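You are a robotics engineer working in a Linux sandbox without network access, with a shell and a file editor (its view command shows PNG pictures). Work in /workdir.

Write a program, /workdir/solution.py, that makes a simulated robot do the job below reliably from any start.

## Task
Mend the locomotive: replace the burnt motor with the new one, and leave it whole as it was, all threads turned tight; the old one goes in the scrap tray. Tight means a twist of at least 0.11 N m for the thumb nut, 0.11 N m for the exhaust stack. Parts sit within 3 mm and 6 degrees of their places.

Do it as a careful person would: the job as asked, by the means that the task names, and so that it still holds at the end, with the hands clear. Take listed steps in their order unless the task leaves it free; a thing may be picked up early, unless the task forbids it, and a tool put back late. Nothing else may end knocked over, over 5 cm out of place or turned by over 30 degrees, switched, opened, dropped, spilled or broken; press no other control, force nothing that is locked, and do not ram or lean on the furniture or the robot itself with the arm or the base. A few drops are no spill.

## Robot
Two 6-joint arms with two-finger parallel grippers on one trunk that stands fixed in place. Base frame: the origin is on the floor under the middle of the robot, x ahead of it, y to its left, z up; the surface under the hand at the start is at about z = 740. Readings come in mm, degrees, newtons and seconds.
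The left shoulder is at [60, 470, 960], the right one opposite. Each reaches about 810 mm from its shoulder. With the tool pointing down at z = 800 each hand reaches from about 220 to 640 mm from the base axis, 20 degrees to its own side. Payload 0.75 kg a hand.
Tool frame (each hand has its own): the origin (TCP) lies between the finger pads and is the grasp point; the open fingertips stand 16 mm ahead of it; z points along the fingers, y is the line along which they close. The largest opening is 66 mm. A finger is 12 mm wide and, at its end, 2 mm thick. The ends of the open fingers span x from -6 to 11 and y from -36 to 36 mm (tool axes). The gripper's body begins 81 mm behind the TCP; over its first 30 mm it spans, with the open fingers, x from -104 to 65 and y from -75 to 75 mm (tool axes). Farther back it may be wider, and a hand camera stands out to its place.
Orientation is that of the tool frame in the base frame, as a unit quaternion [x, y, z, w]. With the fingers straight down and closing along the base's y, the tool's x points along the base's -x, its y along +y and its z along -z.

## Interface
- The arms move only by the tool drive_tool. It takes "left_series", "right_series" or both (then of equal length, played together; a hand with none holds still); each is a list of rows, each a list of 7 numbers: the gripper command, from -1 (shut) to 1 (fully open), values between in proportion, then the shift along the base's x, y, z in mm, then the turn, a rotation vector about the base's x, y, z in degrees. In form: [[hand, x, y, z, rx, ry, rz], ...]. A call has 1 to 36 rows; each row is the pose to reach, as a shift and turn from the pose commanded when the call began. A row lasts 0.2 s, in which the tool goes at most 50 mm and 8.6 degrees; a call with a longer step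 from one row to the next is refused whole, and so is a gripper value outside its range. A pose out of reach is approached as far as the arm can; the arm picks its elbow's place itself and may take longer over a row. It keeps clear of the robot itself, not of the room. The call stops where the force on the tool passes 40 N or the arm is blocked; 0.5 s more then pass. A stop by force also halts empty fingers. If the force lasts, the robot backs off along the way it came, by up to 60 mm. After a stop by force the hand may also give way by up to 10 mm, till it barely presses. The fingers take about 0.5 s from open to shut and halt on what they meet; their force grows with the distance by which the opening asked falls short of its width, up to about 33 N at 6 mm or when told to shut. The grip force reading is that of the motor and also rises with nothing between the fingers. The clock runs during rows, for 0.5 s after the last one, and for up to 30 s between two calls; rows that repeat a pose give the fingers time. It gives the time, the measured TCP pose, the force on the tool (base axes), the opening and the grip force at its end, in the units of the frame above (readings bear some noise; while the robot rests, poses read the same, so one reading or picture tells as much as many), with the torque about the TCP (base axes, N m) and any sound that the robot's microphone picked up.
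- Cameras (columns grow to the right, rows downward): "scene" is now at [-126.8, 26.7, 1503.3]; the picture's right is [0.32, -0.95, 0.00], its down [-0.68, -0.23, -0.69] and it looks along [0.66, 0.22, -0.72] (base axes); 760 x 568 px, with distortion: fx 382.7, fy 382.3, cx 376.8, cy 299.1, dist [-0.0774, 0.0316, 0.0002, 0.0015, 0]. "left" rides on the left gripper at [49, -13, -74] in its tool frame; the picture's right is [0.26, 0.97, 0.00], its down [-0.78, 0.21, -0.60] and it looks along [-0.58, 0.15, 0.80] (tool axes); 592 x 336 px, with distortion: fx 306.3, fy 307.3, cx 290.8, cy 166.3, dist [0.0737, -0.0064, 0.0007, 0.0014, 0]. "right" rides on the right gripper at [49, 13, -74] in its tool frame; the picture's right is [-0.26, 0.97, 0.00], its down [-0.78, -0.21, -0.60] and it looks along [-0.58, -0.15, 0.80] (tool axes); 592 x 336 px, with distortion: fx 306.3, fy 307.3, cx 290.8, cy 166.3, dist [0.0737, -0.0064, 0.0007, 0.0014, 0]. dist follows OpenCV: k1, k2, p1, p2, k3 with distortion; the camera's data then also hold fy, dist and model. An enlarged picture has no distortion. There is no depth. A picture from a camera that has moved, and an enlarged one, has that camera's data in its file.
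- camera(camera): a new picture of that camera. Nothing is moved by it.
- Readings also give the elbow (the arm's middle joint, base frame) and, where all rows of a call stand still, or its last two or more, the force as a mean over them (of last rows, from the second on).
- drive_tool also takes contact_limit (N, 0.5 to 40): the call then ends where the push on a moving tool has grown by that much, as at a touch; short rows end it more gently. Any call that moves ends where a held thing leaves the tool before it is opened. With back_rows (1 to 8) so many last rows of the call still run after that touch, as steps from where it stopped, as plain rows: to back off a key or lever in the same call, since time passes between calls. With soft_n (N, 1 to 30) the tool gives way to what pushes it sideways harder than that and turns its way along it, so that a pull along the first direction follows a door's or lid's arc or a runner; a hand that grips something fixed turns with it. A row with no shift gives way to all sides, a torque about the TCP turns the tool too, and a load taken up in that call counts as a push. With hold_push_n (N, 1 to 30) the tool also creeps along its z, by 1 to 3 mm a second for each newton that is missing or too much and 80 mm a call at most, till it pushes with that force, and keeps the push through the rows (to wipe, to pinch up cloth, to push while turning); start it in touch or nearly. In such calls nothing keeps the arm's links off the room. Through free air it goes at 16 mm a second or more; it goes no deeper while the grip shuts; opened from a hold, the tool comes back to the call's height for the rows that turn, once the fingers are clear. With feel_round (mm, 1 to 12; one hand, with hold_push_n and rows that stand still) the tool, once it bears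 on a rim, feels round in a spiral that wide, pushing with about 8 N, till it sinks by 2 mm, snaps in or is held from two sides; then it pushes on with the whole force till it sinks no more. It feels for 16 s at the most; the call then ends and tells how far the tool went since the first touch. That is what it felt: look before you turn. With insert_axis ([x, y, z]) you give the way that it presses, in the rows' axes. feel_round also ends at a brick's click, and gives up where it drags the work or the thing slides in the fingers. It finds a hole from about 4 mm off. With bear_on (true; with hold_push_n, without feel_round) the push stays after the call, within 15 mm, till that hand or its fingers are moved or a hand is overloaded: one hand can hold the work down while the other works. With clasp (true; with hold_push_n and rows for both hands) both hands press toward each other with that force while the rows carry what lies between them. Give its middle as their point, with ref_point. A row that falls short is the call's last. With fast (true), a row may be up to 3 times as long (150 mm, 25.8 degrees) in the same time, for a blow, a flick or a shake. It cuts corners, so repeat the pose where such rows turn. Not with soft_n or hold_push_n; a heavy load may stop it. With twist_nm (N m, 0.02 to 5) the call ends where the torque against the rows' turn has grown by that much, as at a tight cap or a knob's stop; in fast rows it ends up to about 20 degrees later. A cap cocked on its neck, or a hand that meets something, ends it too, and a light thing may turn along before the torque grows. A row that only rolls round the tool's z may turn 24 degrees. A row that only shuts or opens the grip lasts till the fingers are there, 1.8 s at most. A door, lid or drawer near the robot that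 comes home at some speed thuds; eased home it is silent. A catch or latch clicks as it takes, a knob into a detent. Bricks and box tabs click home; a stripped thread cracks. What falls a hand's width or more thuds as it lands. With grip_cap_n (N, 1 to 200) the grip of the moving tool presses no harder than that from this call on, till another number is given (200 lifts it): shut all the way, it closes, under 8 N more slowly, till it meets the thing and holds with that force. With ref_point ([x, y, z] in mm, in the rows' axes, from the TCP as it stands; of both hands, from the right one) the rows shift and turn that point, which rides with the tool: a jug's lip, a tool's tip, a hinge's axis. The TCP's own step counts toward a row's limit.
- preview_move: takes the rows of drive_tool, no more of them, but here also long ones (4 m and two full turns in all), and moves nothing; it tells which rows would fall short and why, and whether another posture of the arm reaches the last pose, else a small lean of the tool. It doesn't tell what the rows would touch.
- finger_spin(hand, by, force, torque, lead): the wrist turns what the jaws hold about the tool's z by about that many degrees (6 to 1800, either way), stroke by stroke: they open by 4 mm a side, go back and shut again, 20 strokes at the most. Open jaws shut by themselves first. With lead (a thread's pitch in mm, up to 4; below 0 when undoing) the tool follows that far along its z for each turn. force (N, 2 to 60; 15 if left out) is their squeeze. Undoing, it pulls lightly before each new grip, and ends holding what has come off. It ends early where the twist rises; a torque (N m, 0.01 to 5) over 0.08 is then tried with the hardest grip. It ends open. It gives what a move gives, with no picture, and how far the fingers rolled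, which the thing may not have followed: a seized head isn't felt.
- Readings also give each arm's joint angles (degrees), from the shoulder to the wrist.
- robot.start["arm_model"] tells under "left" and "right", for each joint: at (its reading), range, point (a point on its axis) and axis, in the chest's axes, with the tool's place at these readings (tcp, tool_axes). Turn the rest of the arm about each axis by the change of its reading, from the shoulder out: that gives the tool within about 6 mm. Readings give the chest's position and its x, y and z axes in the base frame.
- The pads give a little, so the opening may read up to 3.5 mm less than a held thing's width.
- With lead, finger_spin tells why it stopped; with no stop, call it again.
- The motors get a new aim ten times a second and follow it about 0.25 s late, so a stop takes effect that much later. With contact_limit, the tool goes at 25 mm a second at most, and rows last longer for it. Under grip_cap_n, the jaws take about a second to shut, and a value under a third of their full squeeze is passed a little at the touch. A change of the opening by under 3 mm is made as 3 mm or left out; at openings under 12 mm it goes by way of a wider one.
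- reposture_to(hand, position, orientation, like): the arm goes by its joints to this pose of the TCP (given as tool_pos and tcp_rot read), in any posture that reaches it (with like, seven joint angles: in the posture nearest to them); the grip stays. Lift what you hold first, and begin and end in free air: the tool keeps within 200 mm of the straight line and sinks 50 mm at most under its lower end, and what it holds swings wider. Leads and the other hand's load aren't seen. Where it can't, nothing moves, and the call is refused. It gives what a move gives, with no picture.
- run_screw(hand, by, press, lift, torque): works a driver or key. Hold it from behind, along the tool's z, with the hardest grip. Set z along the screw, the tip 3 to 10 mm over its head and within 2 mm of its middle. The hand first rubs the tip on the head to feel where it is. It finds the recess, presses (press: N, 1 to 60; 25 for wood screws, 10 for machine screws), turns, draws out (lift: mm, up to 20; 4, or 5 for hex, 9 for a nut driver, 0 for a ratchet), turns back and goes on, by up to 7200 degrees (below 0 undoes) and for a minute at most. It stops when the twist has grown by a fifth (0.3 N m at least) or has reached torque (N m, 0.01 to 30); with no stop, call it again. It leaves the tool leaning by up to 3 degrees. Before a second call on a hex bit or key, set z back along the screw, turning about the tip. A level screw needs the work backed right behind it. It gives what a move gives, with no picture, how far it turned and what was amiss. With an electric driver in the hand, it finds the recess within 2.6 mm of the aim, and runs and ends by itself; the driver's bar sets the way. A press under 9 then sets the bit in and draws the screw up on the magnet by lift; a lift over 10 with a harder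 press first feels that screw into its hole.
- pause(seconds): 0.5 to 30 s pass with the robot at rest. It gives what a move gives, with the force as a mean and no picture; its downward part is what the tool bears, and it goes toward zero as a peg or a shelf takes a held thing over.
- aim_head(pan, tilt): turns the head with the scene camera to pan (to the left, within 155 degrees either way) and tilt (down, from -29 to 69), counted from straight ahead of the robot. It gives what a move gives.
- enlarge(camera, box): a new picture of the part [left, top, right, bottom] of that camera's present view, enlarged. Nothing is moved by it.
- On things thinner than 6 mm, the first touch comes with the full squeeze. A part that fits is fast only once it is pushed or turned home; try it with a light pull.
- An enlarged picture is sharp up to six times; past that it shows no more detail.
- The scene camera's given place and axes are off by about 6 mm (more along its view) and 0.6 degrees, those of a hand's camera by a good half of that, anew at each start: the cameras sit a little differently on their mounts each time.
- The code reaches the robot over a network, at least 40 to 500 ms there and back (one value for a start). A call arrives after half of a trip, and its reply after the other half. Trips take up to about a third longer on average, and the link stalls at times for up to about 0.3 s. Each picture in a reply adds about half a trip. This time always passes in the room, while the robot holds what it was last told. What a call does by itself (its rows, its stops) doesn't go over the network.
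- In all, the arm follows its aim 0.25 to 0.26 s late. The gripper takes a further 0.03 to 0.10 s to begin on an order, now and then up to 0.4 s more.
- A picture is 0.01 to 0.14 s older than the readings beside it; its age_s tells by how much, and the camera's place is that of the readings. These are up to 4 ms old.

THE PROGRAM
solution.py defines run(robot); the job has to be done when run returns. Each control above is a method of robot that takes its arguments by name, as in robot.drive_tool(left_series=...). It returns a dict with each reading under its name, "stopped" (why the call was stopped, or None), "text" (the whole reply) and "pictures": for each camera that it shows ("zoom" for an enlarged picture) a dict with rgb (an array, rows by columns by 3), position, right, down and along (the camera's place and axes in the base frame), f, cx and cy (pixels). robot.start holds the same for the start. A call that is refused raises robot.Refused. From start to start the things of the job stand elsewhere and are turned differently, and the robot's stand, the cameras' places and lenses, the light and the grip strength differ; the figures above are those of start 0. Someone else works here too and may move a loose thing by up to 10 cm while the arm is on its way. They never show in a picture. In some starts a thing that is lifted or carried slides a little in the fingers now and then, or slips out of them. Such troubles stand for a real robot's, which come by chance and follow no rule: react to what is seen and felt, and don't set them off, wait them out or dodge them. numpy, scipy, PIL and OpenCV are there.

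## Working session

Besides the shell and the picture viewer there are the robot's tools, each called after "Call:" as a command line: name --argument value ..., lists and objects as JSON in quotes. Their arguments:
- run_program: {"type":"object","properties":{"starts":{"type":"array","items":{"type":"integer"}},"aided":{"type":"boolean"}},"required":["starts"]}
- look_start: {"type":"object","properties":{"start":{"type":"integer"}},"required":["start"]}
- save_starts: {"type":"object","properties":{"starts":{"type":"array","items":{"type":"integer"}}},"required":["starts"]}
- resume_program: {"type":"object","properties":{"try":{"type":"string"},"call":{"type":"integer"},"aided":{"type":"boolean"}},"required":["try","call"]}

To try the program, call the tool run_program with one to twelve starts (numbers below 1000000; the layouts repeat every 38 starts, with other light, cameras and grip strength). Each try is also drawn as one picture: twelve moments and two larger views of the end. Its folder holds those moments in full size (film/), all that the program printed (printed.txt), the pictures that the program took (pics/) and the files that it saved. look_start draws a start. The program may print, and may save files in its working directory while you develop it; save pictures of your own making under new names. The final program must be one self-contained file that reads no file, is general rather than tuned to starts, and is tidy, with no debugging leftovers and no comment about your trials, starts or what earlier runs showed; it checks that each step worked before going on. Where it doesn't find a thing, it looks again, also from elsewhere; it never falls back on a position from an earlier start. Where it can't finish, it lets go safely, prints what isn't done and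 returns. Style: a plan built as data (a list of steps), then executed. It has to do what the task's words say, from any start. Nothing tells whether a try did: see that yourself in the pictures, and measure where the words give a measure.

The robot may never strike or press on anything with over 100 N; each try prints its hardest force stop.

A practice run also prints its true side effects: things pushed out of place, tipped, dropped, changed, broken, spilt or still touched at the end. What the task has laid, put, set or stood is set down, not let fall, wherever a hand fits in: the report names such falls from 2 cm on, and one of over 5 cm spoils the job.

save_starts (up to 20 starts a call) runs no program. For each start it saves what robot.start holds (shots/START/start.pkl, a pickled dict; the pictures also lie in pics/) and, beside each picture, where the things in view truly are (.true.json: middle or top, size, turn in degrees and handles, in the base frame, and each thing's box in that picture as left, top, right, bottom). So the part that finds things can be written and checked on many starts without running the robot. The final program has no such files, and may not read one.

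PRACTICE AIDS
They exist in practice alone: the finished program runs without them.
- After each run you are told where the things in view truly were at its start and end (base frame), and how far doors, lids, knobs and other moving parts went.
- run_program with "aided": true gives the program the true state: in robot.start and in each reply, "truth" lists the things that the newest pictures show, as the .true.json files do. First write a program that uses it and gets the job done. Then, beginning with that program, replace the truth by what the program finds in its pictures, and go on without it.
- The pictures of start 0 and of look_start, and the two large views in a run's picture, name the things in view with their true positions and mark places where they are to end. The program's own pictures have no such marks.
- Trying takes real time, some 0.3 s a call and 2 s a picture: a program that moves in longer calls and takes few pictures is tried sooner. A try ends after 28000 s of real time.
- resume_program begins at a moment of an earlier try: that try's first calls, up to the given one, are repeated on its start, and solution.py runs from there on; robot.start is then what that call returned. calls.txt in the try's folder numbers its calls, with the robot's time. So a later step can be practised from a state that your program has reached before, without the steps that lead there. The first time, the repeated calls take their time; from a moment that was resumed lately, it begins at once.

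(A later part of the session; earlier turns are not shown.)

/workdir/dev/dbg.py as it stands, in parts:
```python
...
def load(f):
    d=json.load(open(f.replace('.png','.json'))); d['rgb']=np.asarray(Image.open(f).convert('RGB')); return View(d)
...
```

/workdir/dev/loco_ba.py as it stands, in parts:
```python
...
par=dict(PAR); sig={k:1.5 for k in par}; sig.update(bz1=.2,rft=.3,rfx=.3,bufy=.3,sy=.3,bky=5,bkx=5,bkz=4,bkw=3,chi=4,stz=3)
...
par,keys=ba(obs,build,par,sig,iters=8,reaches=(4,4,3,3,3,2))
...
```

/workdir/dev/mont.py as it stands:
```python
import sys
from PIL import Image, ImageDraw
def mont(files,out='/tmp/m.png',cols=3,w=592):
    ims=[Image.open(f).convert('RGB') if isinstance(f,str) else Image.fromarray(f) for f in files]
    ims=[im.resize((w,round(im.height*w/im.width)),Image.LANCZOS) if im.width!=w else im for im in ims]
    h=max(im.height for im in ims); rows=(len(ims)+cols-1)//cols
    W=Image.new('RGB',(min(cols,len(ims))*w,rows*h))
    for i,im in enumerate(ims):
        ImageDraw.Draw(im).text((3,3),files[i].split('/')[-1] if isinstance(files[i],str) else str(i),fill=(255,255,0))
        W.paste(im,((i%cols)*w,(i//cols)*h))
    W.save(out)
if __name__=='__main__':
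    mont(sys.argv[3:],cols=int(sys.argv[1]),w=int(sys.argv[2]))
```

```bash
cd /workdir; cat dev/arm.py; cat dev/ex.py
```

```text
from vis import *


# ---------------------------------------------------------------- arms

JOINTS = [0, 1, 3, 4, 5, 6]
CREEP = np.array([0.04, 0.04, 0.12, 0.4, 0.45, 0.04])      # share of its play that a joint makes up in one call
ERROR_SPREAD = np.array([0.7, 0.7, 0.7, 2.0, 1.6, 3.5, 6.0, 6.0, 4.0])
OPEN_GAP = 66.0


class Trouble(Exception):
    """A step did not go as it should."""


def downward(yaw=0.0, lean=(0, 0, 0)):
    """The tool pointing down, turned by yaw about the vertical and then leant by a rotation vector."""
    return rot(lean) @ rot((0, 0, yaw)) @ np.diag([-1.0, 1.0, -1.0])


def raised(T, height):
    return pose((0, 0, height)) @ T


class Chain:
    """The joints of one arm, from the robot's own model."""

    def __init__(self, start, name):
        model = start["arm_model"][name]
        chest = pose(start["chest position"], np.array(start["chest axes"]).T)
        self.zero = np.array(model["at"])[JOINTS]
        self.limits = np.array(model["range"])[JOINTS].T
        self.points = apply(chest, np.array(model["point"])[JOINTS])
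        axes = np.array(model["axis"])[JOINTS] @ chest[:3, :3].T
        self.axes = axes / np.linalg.norm(axes, axis=1, keepdims=True)
        self.tool = chest @ pose(model["tcp"], Rotation.from_matrix(np.array(model["tool_axes"]).T).as_matrix())
        self.wrist = apply(inv(self.tool), self.points[4])
        self.length = np.linalg.norm(self.points[2] - self.points[1]) + np.linalg.norm(self.points[4] - self.points[2])

    def forward(self, q):
        """The tool's pose, and its shift and turn for one degree of each joint."""
        T, axes, points = np.eye(4), [], []
        for axis, point, angle in zip(self.axes, self.points, q - self.zero):
            axes.append(T[:3, :3] @ axis)
            points.append(apply(T, point))
            T = T @ twist(np.r_[0, 0, 0, axis * angle], point)
        T = T @ self.tool
        axes = np.array(axes)
        return T, np.vstack([np.radians(np.cross(axes, T[:3, 3] - points)).T, axes.T])

    def stretch(self, T):
        """How far the wrist is from the shoulder with the tool at T."""
        return np.linalg.norm(apply(T, self.wrist) - self.points[1])

    def inverse(self, T, q):
        """The joint angles near q for this pose."""
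        if self.stretch(T) < self.length - 1:
            for _ in range(40):
                now, J = self.forward(q)
                step = np.linalg.solve(J.T @ J + 1e-3 * np.eye(6), J.T @ offset(now, T))
                q = q + step * min(1, 12 / (np.abs(step).max() + 1e-9))
                q[2] = max(q[2], 14.0)
                if np.abs(step).max() < 2e-3:
                    return q
        raise Trouble("a pose is out of reach")


class Hand:
    """One arm. Its poses are true poses in the frame of the work; what it sees of the work keeps them true."""

    def __init__(self, robot, name, frame):
        self.robot, self.name, self.frame = robot, name, frame
        self.side = 1 if name == "left" else -1
        self.chain = Chain(robot.start, name)
        self.shoulder = apply(inv(frame), self.chain.points[1])
        self.error = np.zeros(9)            # joint offsets, then a shift
        self.doubt = np.diag(ERROR_SPREAD ** 2)
        self.slack = np.zeros(6)            # where each command lies within its joint's play
        self.grip = 1.0
        self.q = np.array(robot.start[name + "_joint angles"])[JOINTS]
        self.read(robot.start)

    def read(self, reply):
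        self.reply = reply
        reading = pose(reply[self.name + "_tool_pos"], Rotation.from_quat(reply[self.name + "_tcp_rot"]).as_matrix())
        q = np.array(reply[self.name + "_joint angles"])[JOINTS]
        T, J = self.chain.forward(q)
        weighted = J.T * [4, 4, 4, 1, 1, 1]
        q = q + np.linalg.solve(weighted @ J + np.eye(6), weighted @ offset(T, reading))
        travel = min(np.linalg.norm((q - self.q)[:5]) + 0.2 * abs(q[5] - self.q[5]), 40)
        self.doubt = self.doubt + np.diag(np.r_[[0.001] * 6, [0.03] * 3] * travel)
        self.q = q
        self.gap = reply[self.name + "_finger_gap"]
        self.force = np.array(reply[self.name + "_contact_force"])

    @property
    def pose(self):
        return inv(self.frame) @ pose(self.error[6:]) @ self.chain.forward(self.q + self.error[:6])[0]

    def joints_for(self, T, near=None):
        near = self.q if near is None else near
        return self.chain.inverse(pose(-self.error[6:]) @ self.frame @ T, near + self.error[:6]) - self.error[:6]

    def learn(self, T, info):
        """Take in that the tool is seen at T; info weighs the shift and turn about the TCP."""
        turn = np.kron(np.eye(2), self.frame[:3, :3].T)
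        noise = np.linalg.inv(info + 1e-4 * np.eye(6)) + np.diag([0.1] * 3 + [0.05] * 3) ** 2
        H = turn @ np.c_[self.chain.forward(self.q + self.error[:6])[1], np.eye(6)[:, :3]]
        gain = self.doubt @ H.T @ np.linalg.inv(H @ self.doubt @ H.T + noise)
        goal = twist(H @ gain @ offset(self.pose, T), self.pose[:3, 3]) @ self.pose
        for _ in range(2):
            self.error += gain @ offset(self.pose, goal if _ else T)
        self.doubt = self.doubt - gain @ H @ self.doubt

    def spread(self):
        """How unsure the tool's shift and turn are."""
        H = np.c_[self.chain.forward(self.q + self.error[:6])[1], np.eye(6)[:, :3]]
        return np.sqrt(np.diag(H @ self.doubt @ H.T))

    def friction(self, q):
        """For each joint: its command less its reading without friction, and how far friction holds it back (degrees)."""
        reach = 0.306 * math.sin(math.radians(q[1] + 11.2)) + 0.3 * math.sin(math.radians(q[1] + q[2]))
        return np.array([0, -0.15 - 2.05 * reach, -0.55, 0, 0, 0]), np.array([0.33, 0.2 + 1.2 * reach, 0.55, 0.2, 0.24, 0.32])

    def drive(self, rows, slack, **options):
        """Run the rows, and note where the commands now lie in their play; slack is where they would if no joint had moved."""
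        before = self.q
        reply = self.robot.drive_tool(**{self.name + "_series": [[self.grip, *map(float, row)] for row in rows]}, **options)
        self.read(reply)
        went = self.q - before
        play = self.friction(self.q)[1]
        edge = play * (1 - CREEP)
        sliding = (np.abs(went) > CREEP * play + 0.1) & (went * (slack - went) > -0.1 * np.abs(went))
        self.slack = np.where(sliding, np.sign(went) * edge, np.clip(slack - went, -edge, edge))
        return reply

    def follow(self, path, **options):
        """Drive along joint readings; each joint that is to move gets its play on top."""
        at, slack, rows = self.q, self.slack, []
        origin = last = self.chain.forward(at + self.friction(at)[0] + slack)[0]
        for q in path:
            sag, play = self.friction(q)
            slack = np.where(np.abs(q - at) > 0.1, np.sign(q - at) * play * (1 - CREEP), np.clip(slack + q - at, -play, play))
            at = q
            T = self.chain.forward(at + sag + slack)[0]
            step = offset(last, T)
            parts = math.ceil(max(np.linalg.norm(step[:3]) / 48, np.linalg.norm(step[3:]) / 8.3, 1e-9))
            rows += [offset(origin, twist(step * (k + 1) / parts, last[:3, 3]) @ last) for k in range(parts)]
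            last = T
        reply = self.drive(rows, at - self.q + slack, **options)
        self.slack = np.where(np.abs(at - self.q) < 1.5, 0.5 * (slack + np.clip(slack + at - self.q, -play, play)), self.slack)
        return reply

    def line(self, T, step, turn=6.5):
        """Joint readings along the straight way to T."""
        start = self.pose
        way = offset(start, T)
        count = math.ceil(max(np.linalg.norm(way[:3]) / step, np.linalg.norm(way[3:]) / turn, 1e-9))
        path = [self.q]
        for k in range(count):
            path.append(self.joints_for(twist(way * (k + 1) / count, start[:3, 3]) @ start, path[-1]))
        return path[1:]

    def move(self, T, step=35.0, **options):
        """Go straight to T."""
        while True:
            path = self.line(T, step)
            reply = self.follow(path[:17], **options)
            if reply["stopped"] or len(path) <= 17:
                return reply

    def shift(self, way, step=4.0, **options):
        """Shift the command without turning it; friction is not made up for."""
        way = np.r_[self.frame[:3, :3] @ way, 0, 0, 0]
        count = min(36, math.ceil(np.linalg.norm(way) / step + 1e-9))
        change = np.linalg.solve(self.chain.forward(self.q)[1], way)
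        return self.drive([way * (k + 1) / count for k in range(count)], self.slack + change, **options)

    def steer(self, goal, point=(0, 0, 0), depth=0.3, **options):
        """One short shift that takes a point of the tool to the goal in spite of friction; depth weighs a miss in height.

        The arm takes turns only in coarse steps, so fine work is done with shifts alone.
        """
        T, J = self.chain.forward(self.q)
        lever = J[:3] + np.radians(np.cross(J[3:].T, T[:3, :3] @ point)).T
        changes = np.linalg.inv(J)[:, :3]
        way = self.frame[:3, :3] @ (goal - apply(self.pose, point))
        play = self.friction(self.q)[1]
        grid = np.stack(np.meshgrid(*[np.linspace(-1, 1, 11)] * 3), -1).reshape(-1, 3)
        best = way
        for span in (1.8, 0.5, 0.12, 0.03):
            tried = best + grid * span * (0.5, 1, 1) @ np.linalg.inv(changes[:3]).T
            slack = self.slack + tried @ changes.T
            went = slack - (1 - CREEP) * np.clip(slack, -play, play)
            miss = (went @ lever.T - way) * (1, 1, depth)
            taken_up = slack - went - self.slack
            best = tried[np.argmin((miss ** 2).sum(1) + (taken_up[:, :3] ** 2) @ (0.15, 0.15, 0.3))]
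        return self.shift(self.frame[:3, :3].T @ best, **options)

    def ease(self, goal, point=(0, 0, 0), within=0.35, depth=0.25, tries=7):
        """Steer till a point of the tool is that near the goal."""
        for _ in range(tries):
            if np.linalg.norm((apply(self.pose, point) - goal) * (1, 1, depth)) < within:
                return True
            self.steer(goal, point, depth)
        return False

    def roll_to(self, angle, step=8.0, **options):
        """Turn the last joint alone, to this reading."""
        while True:
            count = math.ceil(abs(angle - self.q[5]) / step + 1e-9)
            path = [np.r_[self.q[:5], self.q[5] + (angle - self.q[5]) * (k + 1) / count] for k in range(min(count, 33))]
            reply = self.follow(path, **options)
            if reply["stopped"] or count <= 33:
                return reply

    def set_gap(self, gap, **options):
        self.grip = float(np.clip(2 * gap / OPEN_GAP - 1, -1, 1))
        return self.drive([np.zeros(6)], self.slack, **options)
"""exploration helpers"""
import pickle, sys
from arm import *
from model import build, mount as nominal_mount, finger
np.set_printoptions(precision=2,suppress=True,linewidth=200)
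PAR=pickle.load(open('/workdir/dev/par.pkl','rb')); SH={k:Shape(v) for k,v in build(PAR).items()}
OUT=open('out.txt','w')
def say(*a): print(*a,file=OUT,flush=True)
class Counter:
    def __init__(s,robot): s.r=robot; s.n=0; s.start=robot.start; s.Refused=robot.Refused; s.last=robot.start; s.pic=0
    def __getattr__(s,name):
        def f(**kw):
            r=getattr(s.r,name)(**kw); s.n+=1
            if 'left_tool_pos' in r: s.last=r
            if r.get('stopped'): say('   STOP',name,r['stopped'])
            return r
        return f
class Ex:
    def __init__(s,robot,state=None):
        s.r=Counter(robot); s.shots=[]
        if state:
            d=pickle.load(open(state,'rb')); s.H=d['H']; s.parts=d['parts']; s.frame=d['frame']; s.r.n=d['n']; s.held=d['held']
            for h in s.H.values(): h.robot=s.r; h.chain=Chain(pickle.load(open('/workdir/runs/start11.pkl','rb')),h.name)
            return
        C=[t for t in robot.start['truth'] if t['name']=='locomotive chassis'][0]['centre']
        s.frame=pose((C[0],C[1],0)); s.H={n:Hand(s.r,n,s.frame) for n in ('left','right')}
        s.parts={k:np.eye(4) for k in ('board','chassis','bonnet','cab','stack')}; s.held={}
    def save(s,tag):
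        for h in s.H.values(): h.robot=None
        pickle.dump(dict(H=s.H,parts=s.parts,frame=s.frame,n=s.r.n,held=s.held),open(tag+'.pkl','wb')); say('== saved',tag,'call',s.r.n)
        for h in s.H.values(): h.robot=s.r
        pickle.dump(s.shots,open('shots.pkl','wb'))
    def home(s,h):
        T=h.pose; h.move(pose((*T[:2,3],max(T[2,3],940)),T[:3,:3]))
        h.move(inv(s.frame)@pose((290,320*h.side,1010),downward()))
    def fingers(s,h,T):
        return [(SH['fp'],T@pose([0,h.gap/2,0])),(SH['fm'],T@pose([0,-h.gap/2,0]))]
    def calibrate(s,h):
        v=View(s.r.camera(camera=h.name)['pictures'][h.name]); v.pose=nominal_mount(h.name)
        F=fit(v,s.fingers(h,np.eye(4))+[(SH['bg'],pose())],[0,1],(0,0,0),[3,3,3,.3,.3,.3],reach=30)
        h.mount=inv(F.motion)@nominal_mount(h.name); say('mount',F.x,round(F.score,2))
    def view(s,h,box=None,tag=''):
        p=s.r.enlarge(camera=h.name,box=box)['pictures']['zoom'] if box else s.r.camera(camera=h.name)['pictures'][h.name]
        v=View(p); h.reading(inv(s.frame)@v.pose) if 0 else None
        T=v.pose@inv(nominal_mount(h.name)) if not box else None
        if T is not None: h.q=h.chain.inverse(T,h.q); v.pose=h.pose@h.mount
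        else:
            Tr=h.chain.forward(h.q)[0]@nominal_mount(h.name); v.pose=h.pose@h.mount@pose((0,0,0),(inv(Tr)@v.pose)[:3,:3])
        s.shots.append(dict(pic=p,pose=v.pose.copy(),tool=h.pose,gap=h.gap,hand=h.name,tag=tag,parts=dict(s.parts)))
        return v
    def look(s,h,names=('board','chassis','bonnet','cab','stack'),tag=''):
        v=s.view(h,tag=tag); T=h.pose; names=[n for n in names if n in s.parts]
        B=[(SH[n],s.parts[n]) for n in names]+s.fingers(h,T)+[(SH[n],T@G) for hn,(n,G) in s.held.items() if hn==h.name and n in SH]
        sg=np.maximum(h.spread(),[1,1,1,.4,.4,.4]); far=sg[3:].max()>1.2
        F=fit(v,B,list(range(len(names))),T[:3,3],sg*1.5,reach=45 if far else 15,turns=(-6,-4,-2,0,2,4,6) if far else (0,),tries=5 if far else 2)
        say(h.name,tag,'look',T[:3,3],'sd',h.spread(),'corr',-F.x,round(F.score,2),F.count)
        if F.score>.3: h.learn(inv(F.motion)@T,F.info)
        s.shots[-1].update(pose=h.pose@h.mount,tool=h.pose)
    def sink(s,h,T,step=7):
        z0=h.pose[2,3]; n=max(1,math.ceil((z0-T[2,3])/step))
        for k in range(n): h.steer(raised(T,(z0-T[2,3])*(1-(k+1)/n))[:3,3],depth=.6)
        say(h.name,'sunk',offset(T,h.pose),h.force)
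    def show(s,h,r,tag): say(tag,h.pose[:3,3],'gap',h.gap,r[h.name+'_grasp_force'],'F',h.force,r[h.name+'_moment'],'|',' / '.join(l for l in r['text'].split('\n') if not l.startswith(('left_','right_','chest','head','truth','time')))[:400])
```

```bash
cd /workdir; cat dev/model.py; cat dev/ba.py; cat dev/loco_ba.py; cat dev/dbg.py; cat solution.py; python3 -c "
import pickle;print(pickle.load(open('dev/par.pkl','rb')))"
```

```text
from vis import *
GREY,WOOD,BEECH,SLEEPER,BRASS,BLACK,RED,GREEN,WHITE,GLASS=(135,132,130),(170,130,90),(175,135,85),(70,52,45),(215,170,60),(45,43,45),(160,50,45),(55,105,60),(200,192,188),(45,45,50)
def mount(h):
    s=1 if h=='left' else -1
    return pose([49,-13*s,-74.2],Rotation.from_matrix(np.array([[.2555*s,.9668,.0005],[-.7757,.205*s,-.5968],[-.577,.1524*s,.8024]]).T).as_matrix())
def finger(s):
    w=np.array([(9.4,-.1,16.2),(9.4,1.6,16.2),(-.5,-.1,15.7),(-.5,1.6,15.7),(15.2,4.55,-30),(18.6,21.9,-30),(-16.8,4.4,-30),(-16.8,21.9,-30)])
    w2=np.array([(15.2,4,-30.1),(19,23,-30.1),(-17,4,-30.1),(-17,23,-30.1),(-32,7.5,-70),(-32,45,-70),(26,5,-70),(26,45,-70)])
    kn=drum(12,(4,46),(15,-46),12)[:,[0,2,1]]
    return [(w*[1,s,1],(35,32,30)),(w2*[1,s,1],None),(kn*[1,s,1],None)]
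def pm(a): return (-a,a)
def span(c,h): return (c-h,c+h)
PAR=dict(slx=35,slw=4.75,slp=29,slz=755,rx=17.5,rw=1.6,ry=125,rz=760,chy=72,chw=9,chx=44.5,chi=29,chz=780,sty0=108.5,sty1=111,stx=39,stz=771,
  dx=41,dy=105,dz=791,vx=39,vz=782,bx=41,by=108,bz=766,bufx=11,bufy=114,bufz0=781,bufz1=791,axy=35.5,axw=6,axx=40,axz0=780,axz1=788,
  bw=25,bf=-99,br=44,bz1=856,lv0=1.5,lv1=27.5,lvp=44,lvz=840.3,lvd=3.4,hy=0.7,hz0=813,hz1=820,gx=19,gz0=801,gz1=848,
  cx=38,c0=47,c1=98,cz=889,rfx=41,rf0=45,rf1=99.5,rfz=890.5,rft=898,rfh=1.5,lip=37,lipx=25,lipz=858,wy=18,wz0=852,wz1=881,wb=1.8,py=10,pz0=823.5,pz1=836.5,
  fw0=5,fw1=31,fz0=862,fz1=882,sr=8,sR=9.5,sz=886,sy=-86,bky=185,bkx=5,bkw=18,bkz=770)
def build(p):
    g=type('P',(),p); o={}
    B=[(box((-1000,1000),(-1000,1000),(700,740)),WOOD),(box((-190,120),pm(380),(740,752)),GREY)]
    B+=[(box(pm(g.slx),span(i*g.slp,g.slw),(752,g.slz)),SLEEPER) for i in range(-4,5)]
    for s in (-1,1):
        B+=[(box(span(s*g.rx,g.rw),pm(g.ry),(g.slz,g.rz)),BRASS),(box(pm(g.stx),(s*g.sty0,s*g.sty1),(752,g.stz)),BEECH)]
        B+=[(box((t*g.chi,t*g.chx),span(s*g.chy,g.chw),(752,g.chz)),BEECH) for t in (-1,1)]
    B+=[(box(span(g.bkx,g.bkw),span(g.bky,g.bkw),(752,g.bkz)),BEECH)]
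    o['board']=B
    C=[(box(pm(g.dx),pm(g.dy),(g.dz,794)),BLACK),(box(pm(g.vx),pm(g.dy),(g.vz,g.dz)),BLACK),(box(pm(27),pm(g.dy),(766,g.vz)),BLACK)]
    for s in (-1,1):
        C+=[(box(pm(g.bx),(s*g.dy,s*g.by),(g.bz,794)),RED),(box(pm(g.bufx),(s*g.by,s*g.bufy),(g.bufz0,g.bufz1)),BLACK)]
        C+=[(box(pm(g.axx),span(s*g.axy,g.axw),(g.axz0,g.axz1)),BRASS)]
    o['chassis']=C
    N=[(box(pm(g.bw),(g.bf,g.br),(794,g.bz1)),GREEN),(box(pm(g.gx),(g.bf-.8,g.bf),(g.gz0,g.gz1)),(110,80,35))]
    for i in range(3):
        N+=[(box(pm(g.bw+1),span(g.hy-i*g.lvp,1.25),(g.hz0,g.hz1)),BRASS)]
    o['bonnet']=N
    cy=(g.c0+g.c1)/2
    t=np.linspace(-1,1,11); arc=g.rft-(g.rft-g.rfz)*t**2
    roof=np.array([(g.rfx*a,y,z) for y in (g.rf0,g.rf1) for a,z in list(zip(t,arc))+[(-1,g.rfz-g.rfh),(1,g.rfz-g.rfh)]])
    K=[(box(pm(g.cx),(g.c0,g.c1),(794,g.cz)),GREEN),(roof,WHITE),(box(pm(g.lipx),(g.lip,g.c0),(856.2,g.lipz)),GREEN),
       (box(pm(g.cx+.3),span(cy,g.wy),(g.wz0,g.wz1)),BRASS),(box(pm(g.cx+.5),span(cy,g.wy-g.wb),(g.wz0+g.wb,g.wz1-g.wb)),GLASS),(box(pm(g.cx+.4),span(cy,g.py),(g.pz0,g.pz1)),(200,110,70))]
    for s in (-1,1):
        K+=[(box((s*g.fw0,s*g.fw1),(g.c0-.3,g.c1+.3),(g.fz0,g.fz1)),BRASS),(box((s*(g.fw0+g.wb),s*(g.fw1-g.wb)),(g.c0-.5,g.c1+.5),(g.fz0+g.wb,g.fz1-g.wb)),GLASS)]
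    o['cab']=K
    o['stack']=[(drum(g.sr,(856,g.sz),(0,g.sy)),(30,30,30)),(drum(g.sR,(g.sz,889),(0,g.sy)),BRASS),(drum(g.si if 'si' in p else 7,(888,889.1),(0,g.sy)),BLACK)]
    o['fp']=finger(1); o['fm']=finger(-1)
    o['bg']=[(box((-900,900),(-900,900),(200,210)),(400,400,400))]
    return o
PAR['si']=7
from dbg import *
def ba(obs, build, par, sig, iters=6, reaches=(4,3,3,2,2,2), verbose=True, edge_sigma=1.5):
    """obs: list of dict(view, bodies=[(name,T)], groups=[(list of body idx, pivot, sigma, key)]). Bodies in a group share a free pose per key."""
    names=[k for k in par if sig.get(k,0)>0]; p0=dict(par); par=dict(par)
    keys={}
    for o in obs:
        for g in o['groups']: keys.setdefault(g[3],dict(i=len(keys),x=np.zeros(6),pivot=np.array(g[1],float),sigma=np.array(g[2],float)))
    N=len(names)+6*len(keys)
    for it in range(iters):
        spec=build(par); shapes={k:Shape(v) for k,v in spec.items()}
        dV={k:[] for k in spec}
        for n in names:
            s2=build({**par,n:par[n]+0.01})
            for k in spec: dV[k].append((np.vstack([a for a,_ in s2[k]])-shapes[k].corners)/0.01)
        dV={k:np.array(v) for k,v in dV.items()}
        H=np.zeros((N,N)); b=np.zeros(N); tot=[]
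        for o in obs:
            v=o['view']; Ts=[T for _,T in o['bodies']]
            for idx,_,_,key in o['groups']:
                for i in idx: Ts[i]=twist(keys[key]['x'],keys[key]['pivot'])@Ts[i]
            bodies=[(shapes[n],T) for (n,_),T in zip(o['bodies'],Ts)]; o['fitted']=bodies
            for idx,_,_,key in o['groups']:
                K=keys[key]
                P,n,s,meta=outline(v,bodies,idx,3)
                if len(P)<5: continue
                u=v.project(P); reach=reaches[min(it,len(reaches)-1)]; g,q=search_edges(v,u,n,s,reach)
                J=np.zeros((len(P),N)); c=len(names)+6*K['i']
                J[:,c:c+6]=jacobian(v,P,n,K['pivot']+K['x'][:3])
                G=np.stack([((v.project(P+0.02*e)-u)*n).sum(1)/0.02 for e in np.eye(3)],1)
                for i in idx:
                    m=meta[:,0]==i
                    if not m.any() or not names: continue
                    nm=o['bodies'][i][0]; E=shapes[nm].edges[meta[m,1].astype(int)]; t=meta[m,2][None,:,None]
                    d=dV[nm][:,E[:,0]]*(1-t)+dV[nm][:,E[:,1]]*t
                    J[m,:len(names)]=np.einsum('pnc,nc->np',d,G[m]@Ts[i][:3,:3])
                w=q/(1+(g/(reach/2))**2)**2/edge_sigma**2*o.get('w',1)
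                H+=(J.T*w)@J; b+=(J.T*w)@g; tot.append((q*np.exp(-.5*(g/.8)**2)).mean()); o['score']=tot[-1]
        for i,n in enumerate(names): H[i,i]+=1/sig[n]**2; b[i]-=(par[n]-p0[n])/sig[n]**2
        for K in keys.values():
            c=len(names)+6*K['i']; H[range(c,c+6),range(c,c+6)]+=1/K['sigma']**2; b[c:c+6]-=K['x']/K['sigma']**2
        dx=np.linalg.solve(H,b); sd=np.sqrt(np.diag(np.linalg.inv(H)))
        for i,n in enumerate(names): par[n]+=dx[i]
        for K in keys.values():
            c=len(names)+6*K['i']; d=dx[c:c+6]; K['x']=np.r_[K['x'][:3]+d[:3],rotvec(rot(d[3:])@rot(K['x'][3:]))]
        if verbose: print(it,'score',np.round(np.mean(tot),3),flush=True)
    if verbose: print(', '.join(f'{n}={par[n]:.2f}(±{sd[i]:.2f})' for i,n in enumerate(names)))
    return par,keys
import sys; sys.path.insert(0,'/workdir/dev')
from ba import *; from model import *
import time
par=dict(PAR); sig={k:1.5 for k in par}; sig.update(bz1=.2,rft=.3,rfx=.3,bufy=.3,sy=.3,bky=5,bkx=5,bkz=4,bkw=3,chi=4,stz=3)
shapes={k:Shape(v) for k,v in build(par).items()}
obs=[]; mounts={}
def add(f,cam,last,C,run):
    v=load(f); W=pose([C[0],C[1],0]); B=[(n,W) for n in ('board','chassis','bonnet','cab','stack')]
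    if cam!='scene':
        if (run,cam) not in mounts:
            v0=load(f); v0.pose=mount(cam); gap=last[cam+'_finger_gap']
            F=fit(v0,[(shapes['fp'],pose([0,gap/2,0])),(shapes['fm'],pose([0,-gap/2,0])),(shapes['bg'],pose())],[0,1],(0,0,0),[3,3,3,.3,.3,.3],reach=30)
            mounts[run,cam]=inv(F.motion)@mount(cam); print('mount',F.x,F.score)
        Tt=v.pose@inv(mount(cam)); v.pose=Tt@mounts[run,cam]; gap=last[cam+'_finger_gap']
        B+=[('fp',Tt@pose([0,gap/2,0])),('fm',Tt@pose([0,-gap/2,0]))]; piv=Tt[:3,3]; sg=[6,6,6,3,3,3]
        t=time.time(); F=fit(v,[(shapes[n],T) for n,T in B],list(range(5)),piv,sg,reach=45,turns=(-4,-2,0,2,4),tries=5)
        print(f[-14:],'tcp',piv,'true-read',-F.x,round(F.score,2),F.count,round(time.time()-t,1))
    else:
        piv=v.pose[:3,3]; sg=[6,6,6,.6,.6,.6]
        F=fit(v,[(shapes[n],T) for n,T in B],list(range(5)),piv,sg,reach=70,turns=(-1,0,1),tries=5); print(f[-14:],-F.x,round(F.score,2),F.count)
    B=[(n,F.motion@T if i<5 else T) for i,(n,T) in enumerate(B)]
    obs.append(dict(view=v,bodies=B,groups=[(list(range(5)),piv,sg,f)],x0=F.x))
add('runs/002_start0/pics/008_zoom.png','scene',None,(435,105),0)
for f,cam,last,r in calls('runs/004_start11'): add(f,cam,last,(385,55),'a')
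par,keys=ba(obs,build,par,sig,iters=8,reaches=(4,4,3,3,3,2))
pickle.dump(par,open('dev/par.pkl','wb'))
print(np.array([o['score'] for o in obs]))
for o,K in zip(obs,keys.values()): print(-o['x0']-K['x'])
mont([draw(o['view'],o['fitted'],list(range(5))) for o in [obs[i] for i in (0,4,6,8,14,16)]],cols=2,w=950)
import json, pickle, cv2, numpy as np
from PIL import Image
from vis import *
from mont import mont
np.set_printoptions(precision=2,suppress=True,linewidth=200)
def load(f):
    d=json.load(open(f.replace('.png','.json'))); d['rgb']=np.asarray(Image.open(f).convert('RGB')); return View(d)
def draw(view,bodies,wanted,k=2,gamma=0.7,text=''):
    im=cv2.resize((255*(view.rgb/255.)**gamma).astype('uint8'),None,fx=k,fy=k,interpolation=cv2.INTER_CUBIC)
    P,n,s,_=outline(view,bodies,wanted,3)
    if len(P):
        u=view.project(P); g,q=search_edges(view,u,n,s,2)
        for a,gg,qq in zip(u,g,q):
            c=(0,255,255) if qq>0.3 and abs(gg)<0.8 else (255,0,255)
            cv2.circle(im,tuple(np.round(((a+.5)*k-.5)*8).astype(int)),6,c,-1,cv2.LINE_AA,3)
    cv2.putText(im,text,(40,22),0,0.7,(255,255,0),2)
    return im
def calls(run):
    """(picture file, last readings) in order"""
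    import glob
    d=pickle.load(open(run+'/log.pkl','rb'))
    files=sorted(f for f in glob.glob(run+'/pics/*.png') if '/000_' not in f)
    out=[]; last=d['start']
    for name,kw,r,cmd,pics in d['log']:
        if 'left_tool_pos' in r: last=r
        if pics: out.append((kw['camera'],last,r))
    files=files[-len(out):] if out else []
    return [(f,)+o for f,o in zip(files,out)]
import sys; sys.path.insert(0,'/workdir/dev')
from ex import *
def run(robot):
    e=Ex(robot,'/workdir/runs/018_start11/c.pkl'); L,R=e.H['left'],e.H['right']
    del e.parts['stack']
    R.move(raised(R.pose,30),step=4)
    R.roll_to(54)
    P=pose((-110,-200,752+18.5),downward()); R.move(raised(P,140)); R.move(raised(P,12)); e.sink(R,raised(P,-1.5),4); R.set_gap(40); R.move(raised(P,60),step=10); R.set_gap(66); e.home(R)
    B=pose((0,-32,846),downward(-90)); L.move(pose((0,20,930),downward(-90))); e.look(L,tag='bonnet'); L.move(raised(B,36)); e.look(L,tag='bonnet'); L.ease(raised(B,30)[:3,3],within=.6); e.sink(L,B)
    r=L.set_gap(0); e.show(L,r,'grip'); e.look(L,tag='grip bonnet'); B=L.pose; e.held['left']=('bonnet',inv(B)); del e.parts['bonnet']
    for d in (6,15,40,85):
        r=L.move(raised(B,d),step=5); e.show(L,r,'lift')
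    e.view(L,tag='bonnet up')
    P=pose((-140,10,-42)); L.move(raised(P@B,127)); L.move(raised(P@B,10)); e.sink(L,raised(P@B,-1.5),4)
    e.parts['bonnet']=L.pose@e.held.pop('left')[1]; L.set_gap(66); L.move(raised(L.pose,100),step=10)
    e.save('d')
    for yaw,p in ((0,(-60,-10,900)),(0,(-20,-10,880)),(0,(10,-10,900)),(90,(0,-30,900)),(90,(0,10,885)),(-90,(0,20,880)),(-90,(0,-20,900)),(45,(-30,-40,895)),(-45,(-30,20,880))):
        L.move(pose(p,downward(yaw))); e.look(L,('board','chassis'),tag='inside')
        if p[0]==-20 or p[1]==-30: e.view(L,[160,0,440,158],tag='inside')
    e.home(L); r=e.r.enlarge(camera='scene',box=[350,320,480,417]); [say(t) for t in r['truth']]
    e.save('e')
{'slx': np.float64(35.924244639892876), 'slw': np.float64(5.14022455144685), 'slp': np.float64(29.087961143900557), 'slz': np.float64(755.2327039579352), 'rx': np.float64(17.537200731383425), 'rw': np.float64(2.0678447744022046), 'ry': np.float64(125.27532957037579), 'rz': np.float64(760.0063587912819), 'chy': np.float64(72.77970707076096), 'chw': np.float64(8.959798897803223), 'chx': np.float64(45.895490227945864), 'chi': np.float64(29.80065732133853), 'chz': np.float64(779.0783740662182), 'sty0': np.float64(108.09049142749103), 'sty1': np.float64(110.90454031909643), 'stx': np.float64(39.58670821025324), 'stz': np.float64(770.9257403140903), 'dx': np.float64(42.26715590786147), 'dy': np.float64(104.32139506391694), 'dz': np.float64(792.0444779098989), 'vx': np.float64(38.885801086776254), 'vz': np.float64(782.3343898454029), 'bx': np.float64(41.631125643591396), 'by': np.float64(107.54662533721576), 'bz': np.float64(766.832648516246), 'bufx': np.float64(11.79565317345908), 'bufy': np.float64(114.21975927125087), 'bufz0': np.float64(781.4535450885681), 'bufz1': np.float64(790.6788962054535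), 'axy': np.float64(35.50154911215534), 'axw': np.float64(6.344800087218296), 'axx': np.float64(38.764670147260595), 'axz0': np.float64(778.9086725234289), 'axz1': np.float64(787.9999980659098), 'bw': np.float64(26.125599659935475), 'bf': np.float64(-100.27442998496537), 'br': np.float64(43.920295589763555), 'bz1': np.float64(855.9354680768374), 'lv0': np.float64(1.5), 'lv1': np.float64(27.5), 'lvp': np.float64(44.17968089427085), 'lvz': np.float64(840.3), 'lvd': np.float64(3.4), 'hy': np.float64(0.09564937938676073), 'hz0': np.float64(813.5736701641025), 'hz1': np.float64(820.6206640600634), 'gx': np.float64(20.125926823567116), 'gz0': np.float64(801.7761778500106), 'gz1': np.float64(848.444387102037), 'cx': np.float64(39.16213683366866), 'c0': np.float64(47.28135013148624), 'c1': np.float64(97.40159856171482), 'cz': np.float64(889.00001383443), 'rfx': np.float64(41.30220200318965), 'rf0': np.float64(45.14649656194415), 'rf1': np.float64(99.4769617451868), 'rfz': np.float64(890.0912181655317), 'rft': np.float64(898.2016398302075), 'rfh': np.float64(1.992168171556047), 'lip': np.float64(36.406229341263824), 'lipx': np.float64(27.94524996005984), 'lipz': np.float64(859.0978560813835), 'wy': np.float64(18.27953089276278), 'wz0': np.float64(851.621199404455), 'wz1': np.float64(881.3009546925108), 'wb': np.float64(1.8489374405513532), 'py': np.float64(10.117997644461376), 'pz0': np.float64(823.4651485156525), 'pz1': np.float64(836.7291217958832), 'fw0': np.float64(5.785063631797026), 'fw1': np.float64(30.400991409439364), 'fz0': np.float64(863.509468470013), 'fz1': np.float64(883.3515038091379), 'sr': np.float64(7.9011621806967085), 'sR': np.float64(9.590401021379998), 'sz': np.float64(886.0987283964993), 'sy': np.float64(-86.30238028516901), 'bky': np.float64(184.25336078036685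), 'bkx': np.float64(3.9769577374506047), 'bkw': np.float64(17.01633199187648), 'bkz': np.float64(772.1242801937677), 'si': np.float64(6.7779650740338475)}
```

```bash
cd /workdir; ls runs/020_start11 runs/020_start11/pics; tail -45 runs/020_start11/out.txt | cut -c1-260; python3 - <<'E'
import sys; sys.path.insert(0,'dev')
import pickle
from dbg import *
S=pickle.load(open('runs/020_start11/shots.pkl','rb'))
for i,s in enumerate(S): print(i,s['tag'],s['hand'],s['tool'][:3,3],s['pic']['rgb'].shape)
ins=[s for s in S if s['tag']=='inside']
mont([(255*(s['pic']['rgb']/255.)**.75).astype('uint8') for s in ins[:9]],cols=3,w=640)
E
```

```text
runs/020_start11:
calls.txt
d.pkl
e.pkl
film
film.png
out.txt
pics
printed.txt
shots.pkl
solution.py

runs/020_start11/pics:
173_right.json
173_right.png
190_left.json
190_left.png
192_left.json
192_left.png
206_left.json
206_left.png
211_left.json
211_left.png
222_left.json
222_left.png
224_left.json
224_left.png
225_zoom.json
225_zoom.png
228_left.json
228_left.png
230_left.json
230_left.png
231_zoom.json
231_zoom.png
233_left.json
233_left.png
330_left.json
330_left.png
332_left.json
332_left.png
335_left.json
335_left.png
338_left.json
338_left.png
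341_zoom.json
341_zoom.png
right sunk [-0.33  0.1   1.41 -0.35  0.33  0.01] [-3.2 -5.9  2.4]
left bonnet look [ -0.37  20.   928.4 ] sd [2.88 2.68 3.43 0.44 0.4  0.43] corr [-0.42  0.28  0.25 -0.02  0.33  0.09] 0.73 445
left bonnet look [ -2.75 -32.99 881.81] sd [1.5  1.3  1.71 0.22 0.19 0.21] corr [-0.05  0.14 -0.46 -0.03  0.01  0.02] 0.74 384
left sunk [-0.81  0.12 -0.12 -0.48 -0.35 -0.07] [ 2.5 -2.3  2.5]
grip [ -0.92 -31.77 845.36] gap 51.1 33.2 F [ 0.6 -1.2  4.8] [-0.09, 0.12, 0.02] | left joints allow a turn about the tool's z of: [130.0, -210.0]
left grip bonnet look [ -0.71 -31.8  845.16] sd [1.2  1.17 1.39 0.19 0.17 0.19] corr [ 0.58  0.03 -0.67  0.16  0.09  0.08] 0.68 378
lift [  0.87 -31.46 851.6 ] gap 51.1 32.8 F [ 5.1 -6.4 -2.6] [0.05, 0.09, 0.0] | left joints allow a turn about the tool's z of: [130.0, -210.0]
lift [ -0.79 -30.13 857.68] gap 51.1 33.4 F [ 0.   0.4 -5.3] [-0.03, -0.1, 0.06] | left joints allow a turn about the tool's z of: [130.0, -210.0]
lift [  1.07 -31.69 884.51] gap 51.1 32.9 F [-0.3  1.  -5. ] [-0.11, -0.02, -0.07] | left joints allow a turn about the tool's z of: [140.0, -210.0]
lift [  0.58 -32.75 932.55] gap 51.1 33.0 F [ 1.1 -1.1 -6. ] [0.0, -0.03, 0.03] | left joints allow a turn about the tool's z of: [140.0, -210.0]
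left sunk [-0.24 -1.04  1.85 -0.36 -0.18  0.25] [ 0.5 -4.6  9.5]
== saved d call 180
left inside look [-59.23  -9.07 898.76] sd [3.72 3.39 4.22 0.57 0.46 0.53] corr [ 0.17 -0.19  1.07  0.07 -0.09  0.02] 0.46 671
left inside look [-18.64 -10.52 879.96] sd [1.1  1.2  1.29 0.26 0.19 0.19] corr [-0.25 -0.27 -0.15  0.04 -0.11 -0.03] 0.57 467
left inside look [  9.22 -10.54 899.45] sd [1.18 1.24 1.37 0.25 0.18 0.2 ] corr [ 0.17 -0.72  0.08  0.01 -0.1   0.  ] 0.69 294
left inside look [ -1.9  -30.53 901.01] sd [1.66 1.56 1.92 0.31 0.23 0.26] corr [-0.23  0.69  0.02  0.15  0.04 -0.05] 0.57 443
left inside look [  1.08   9.86 884.71] sd [1.45 1.42 1.68 0.22 0.22 0.21] corr [-0.14  0.46  0.04 -0.01 -0.   -0.01] 0.6 427
left inside look [ 12.7  103.64 897.94] sd [2.97 2.68 3.23 0.35 0.5  0.5 ] corr [0.21 0.86 0.18 0.08 0.2  0.16] 0.58 530
left inside look [ 13.16 104.67 897.74] sd [0.44 0.27 0.68 0.09 0.17 0.11] corr [ 0.02 -0.21  0.16 -0.01 -0.01  0.01] 0.57 535
left inside look [-29.02 -39.34 894.35] sd [2.75 2.14 2.94 0.38 0.35 0.39] corr [-0.13 -1.17 -0.61 -0.06 -0.13 -0.11] 0.65 476
left inside look [-28.94  19.38 879.9 ] sd [2.02 2.02 2.34 0.33 0.3  0.31] corr [-0.23 -0.44  0.24 -0.03  0.07  0.08] 0.62 431
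{'name': 'new motor', 'centre': [407.0, 303.0, 774.0], 'size': [24.0, 24.0, 45.0], 'yaw': -78.0, 'tilt': 0, 'foot_top_z': [752.0, 797.0]}
{'name': 'ballast weight', 'centre': [385.0, 41.0, 829.0], 'size': [84.0, 30.0, 10.0], 'yaw': -90.0, 'tilt': 0, 'foot_top_z': [824.0, 834.0]}
{'name': 'engine bonnet', 'centre': [244.0, 37.0, 783.0], 'size': [144.0, 52.0, 62.0], 'yaw': -90.0, 'tilt': 0, 'foot_top_z': [752.0, 814.0]}
{'name': 'locomotive cab', 'centre': [247.0, 233.0, 804.0], 'size': [63.0, 82.0, 104.0], 'yaw': -91.0, 'tilt': 0, 'foot_top_z': [752.0, 856.0]}
{'name': 'thumb nut', 'centre': [385.0, 73.0, 840.0], 'size': [20.0, 20.0, 12.0], 'yaw': -90.0, 'tilt': 0, 'foot_top_z': [834.0, 846.0]}
{'name': 'thumb nut', 'centre': [385.0, 9.0, 840.0], 'size': [20.0, 20.0, 12.0], 'yaw': -90.0, 'tilt': 0, 'foot_top_z': [834.0, 846.0]}
{'name': 'exhaust stack', 'centre': [275.0, -145.0, 768.0], 'size': [19.0, 19.0, 33.0], 'yaw': 115.0, 'tilt': 0, 'foot_top_z': [752.0, 785.0]}
{'name': 'burnt motor', 'centre': [385.0, 41.0, 801.0], 'size': [24.0, 24.0, 45.0], 'yaw': -90.0, 'tilt': 0, 'foot_top_z': [779.0, 824.0]}
{'name': 'scrap tray', 'top': [435.0, -235.0, 756.0], 'size': [100.0, 80.0], 'yaw': 90.0}
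{'name': 'scrap tray', 'centre': [435.0, -235.0, 763.0], 'size': [110.0, 90.0, 22.0], 'yaw': -90.0, 'tilt': 0, 'foot_top_z': [752.0, 774.0]}
{'name': 'locomotive chassis', 'centre': [385.0, 55.0, 814.0], 'size': [228.0, 84.0, 108.0], 'yaw': -90.0, 'tilt': 0, 'foot_top_z': [760.0, 868.0]}
{'name': 'locomotive project board', 'centre': [350.0, 55.0, 760.0], 'size': [760.0, 310.0, 40.0], 'yaw': -90.0, 'tilt': 0, 'foot_top_z': [740.0, 780.0]}
{'name': 'green t-shirt', 'centre': [551.0, -547.0, 776.0], 'corners': [[440.0, -489.0, 741.0], [512.0, -630.0, 750.0], [659.0, -613.0, 742.0], [584.0, -452.0, 748.0]], 'top_z': 872.0, 'own_corners': [[631.0, -550.0, 743.0], [556.0, -569.0, 741.0], [533.0, -44
{'name': 'duster', 'centre': [480.0, 613.0, 757.0], 'corners': [[387.0, 559.0, 749.0], [538.0, 560.0, 761.0], [548.0, 683.0, 741.0], [420.0, 684.0, 751.0]], 'top_z': 790.0, 'own_corners': [[500.0, 625.0, 741.0], [548.0, 683.0, 741.0], [475.0, 665.0, 743.0], [4
== saved e call 294
0 bonnet left [ -0.82  20.28 928.64] (336, 592, 3)
1 bonnet left [ -2.79 -32.87 881.37] (336, 592, 3)
2 grip bonnet left [ -0.14 -31.62 844.49] (336, 592, 3)
3 bonnet up left [  0.87 -32.68 932.5 ] (336, 592, 3)
4 inside left [-59.07  -9.05 899.86] (336, 592, 3)
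5 inside left [-18.8  -10.69 879.86] (336, 592, 3)
6 inside left [-18.8  -10.69 879.86] (335, 592, 3)
7 inside left [  9.43 -11.05 899.58] (336, 592, 3)
8 inside left [ -2.13 -29.89 901.07] (336, 592, 3)
9 inside left [ -2.13 -29.89 901.07] (335, 592, 3)
10 inside left [  0.97  10.26 884.77] (336, 592, 3)
11 inside left [ 12.84 104.51 898.09] (336, 592, 3)
12 inside left [ 13.18 104.53 897.85] (336, 592, 3)
13 inside left [-29.11 -40.48 893.86] (336, 592, 3)
14 inside left [-29.19  19.04 880.07] (336, 592, 3)
```

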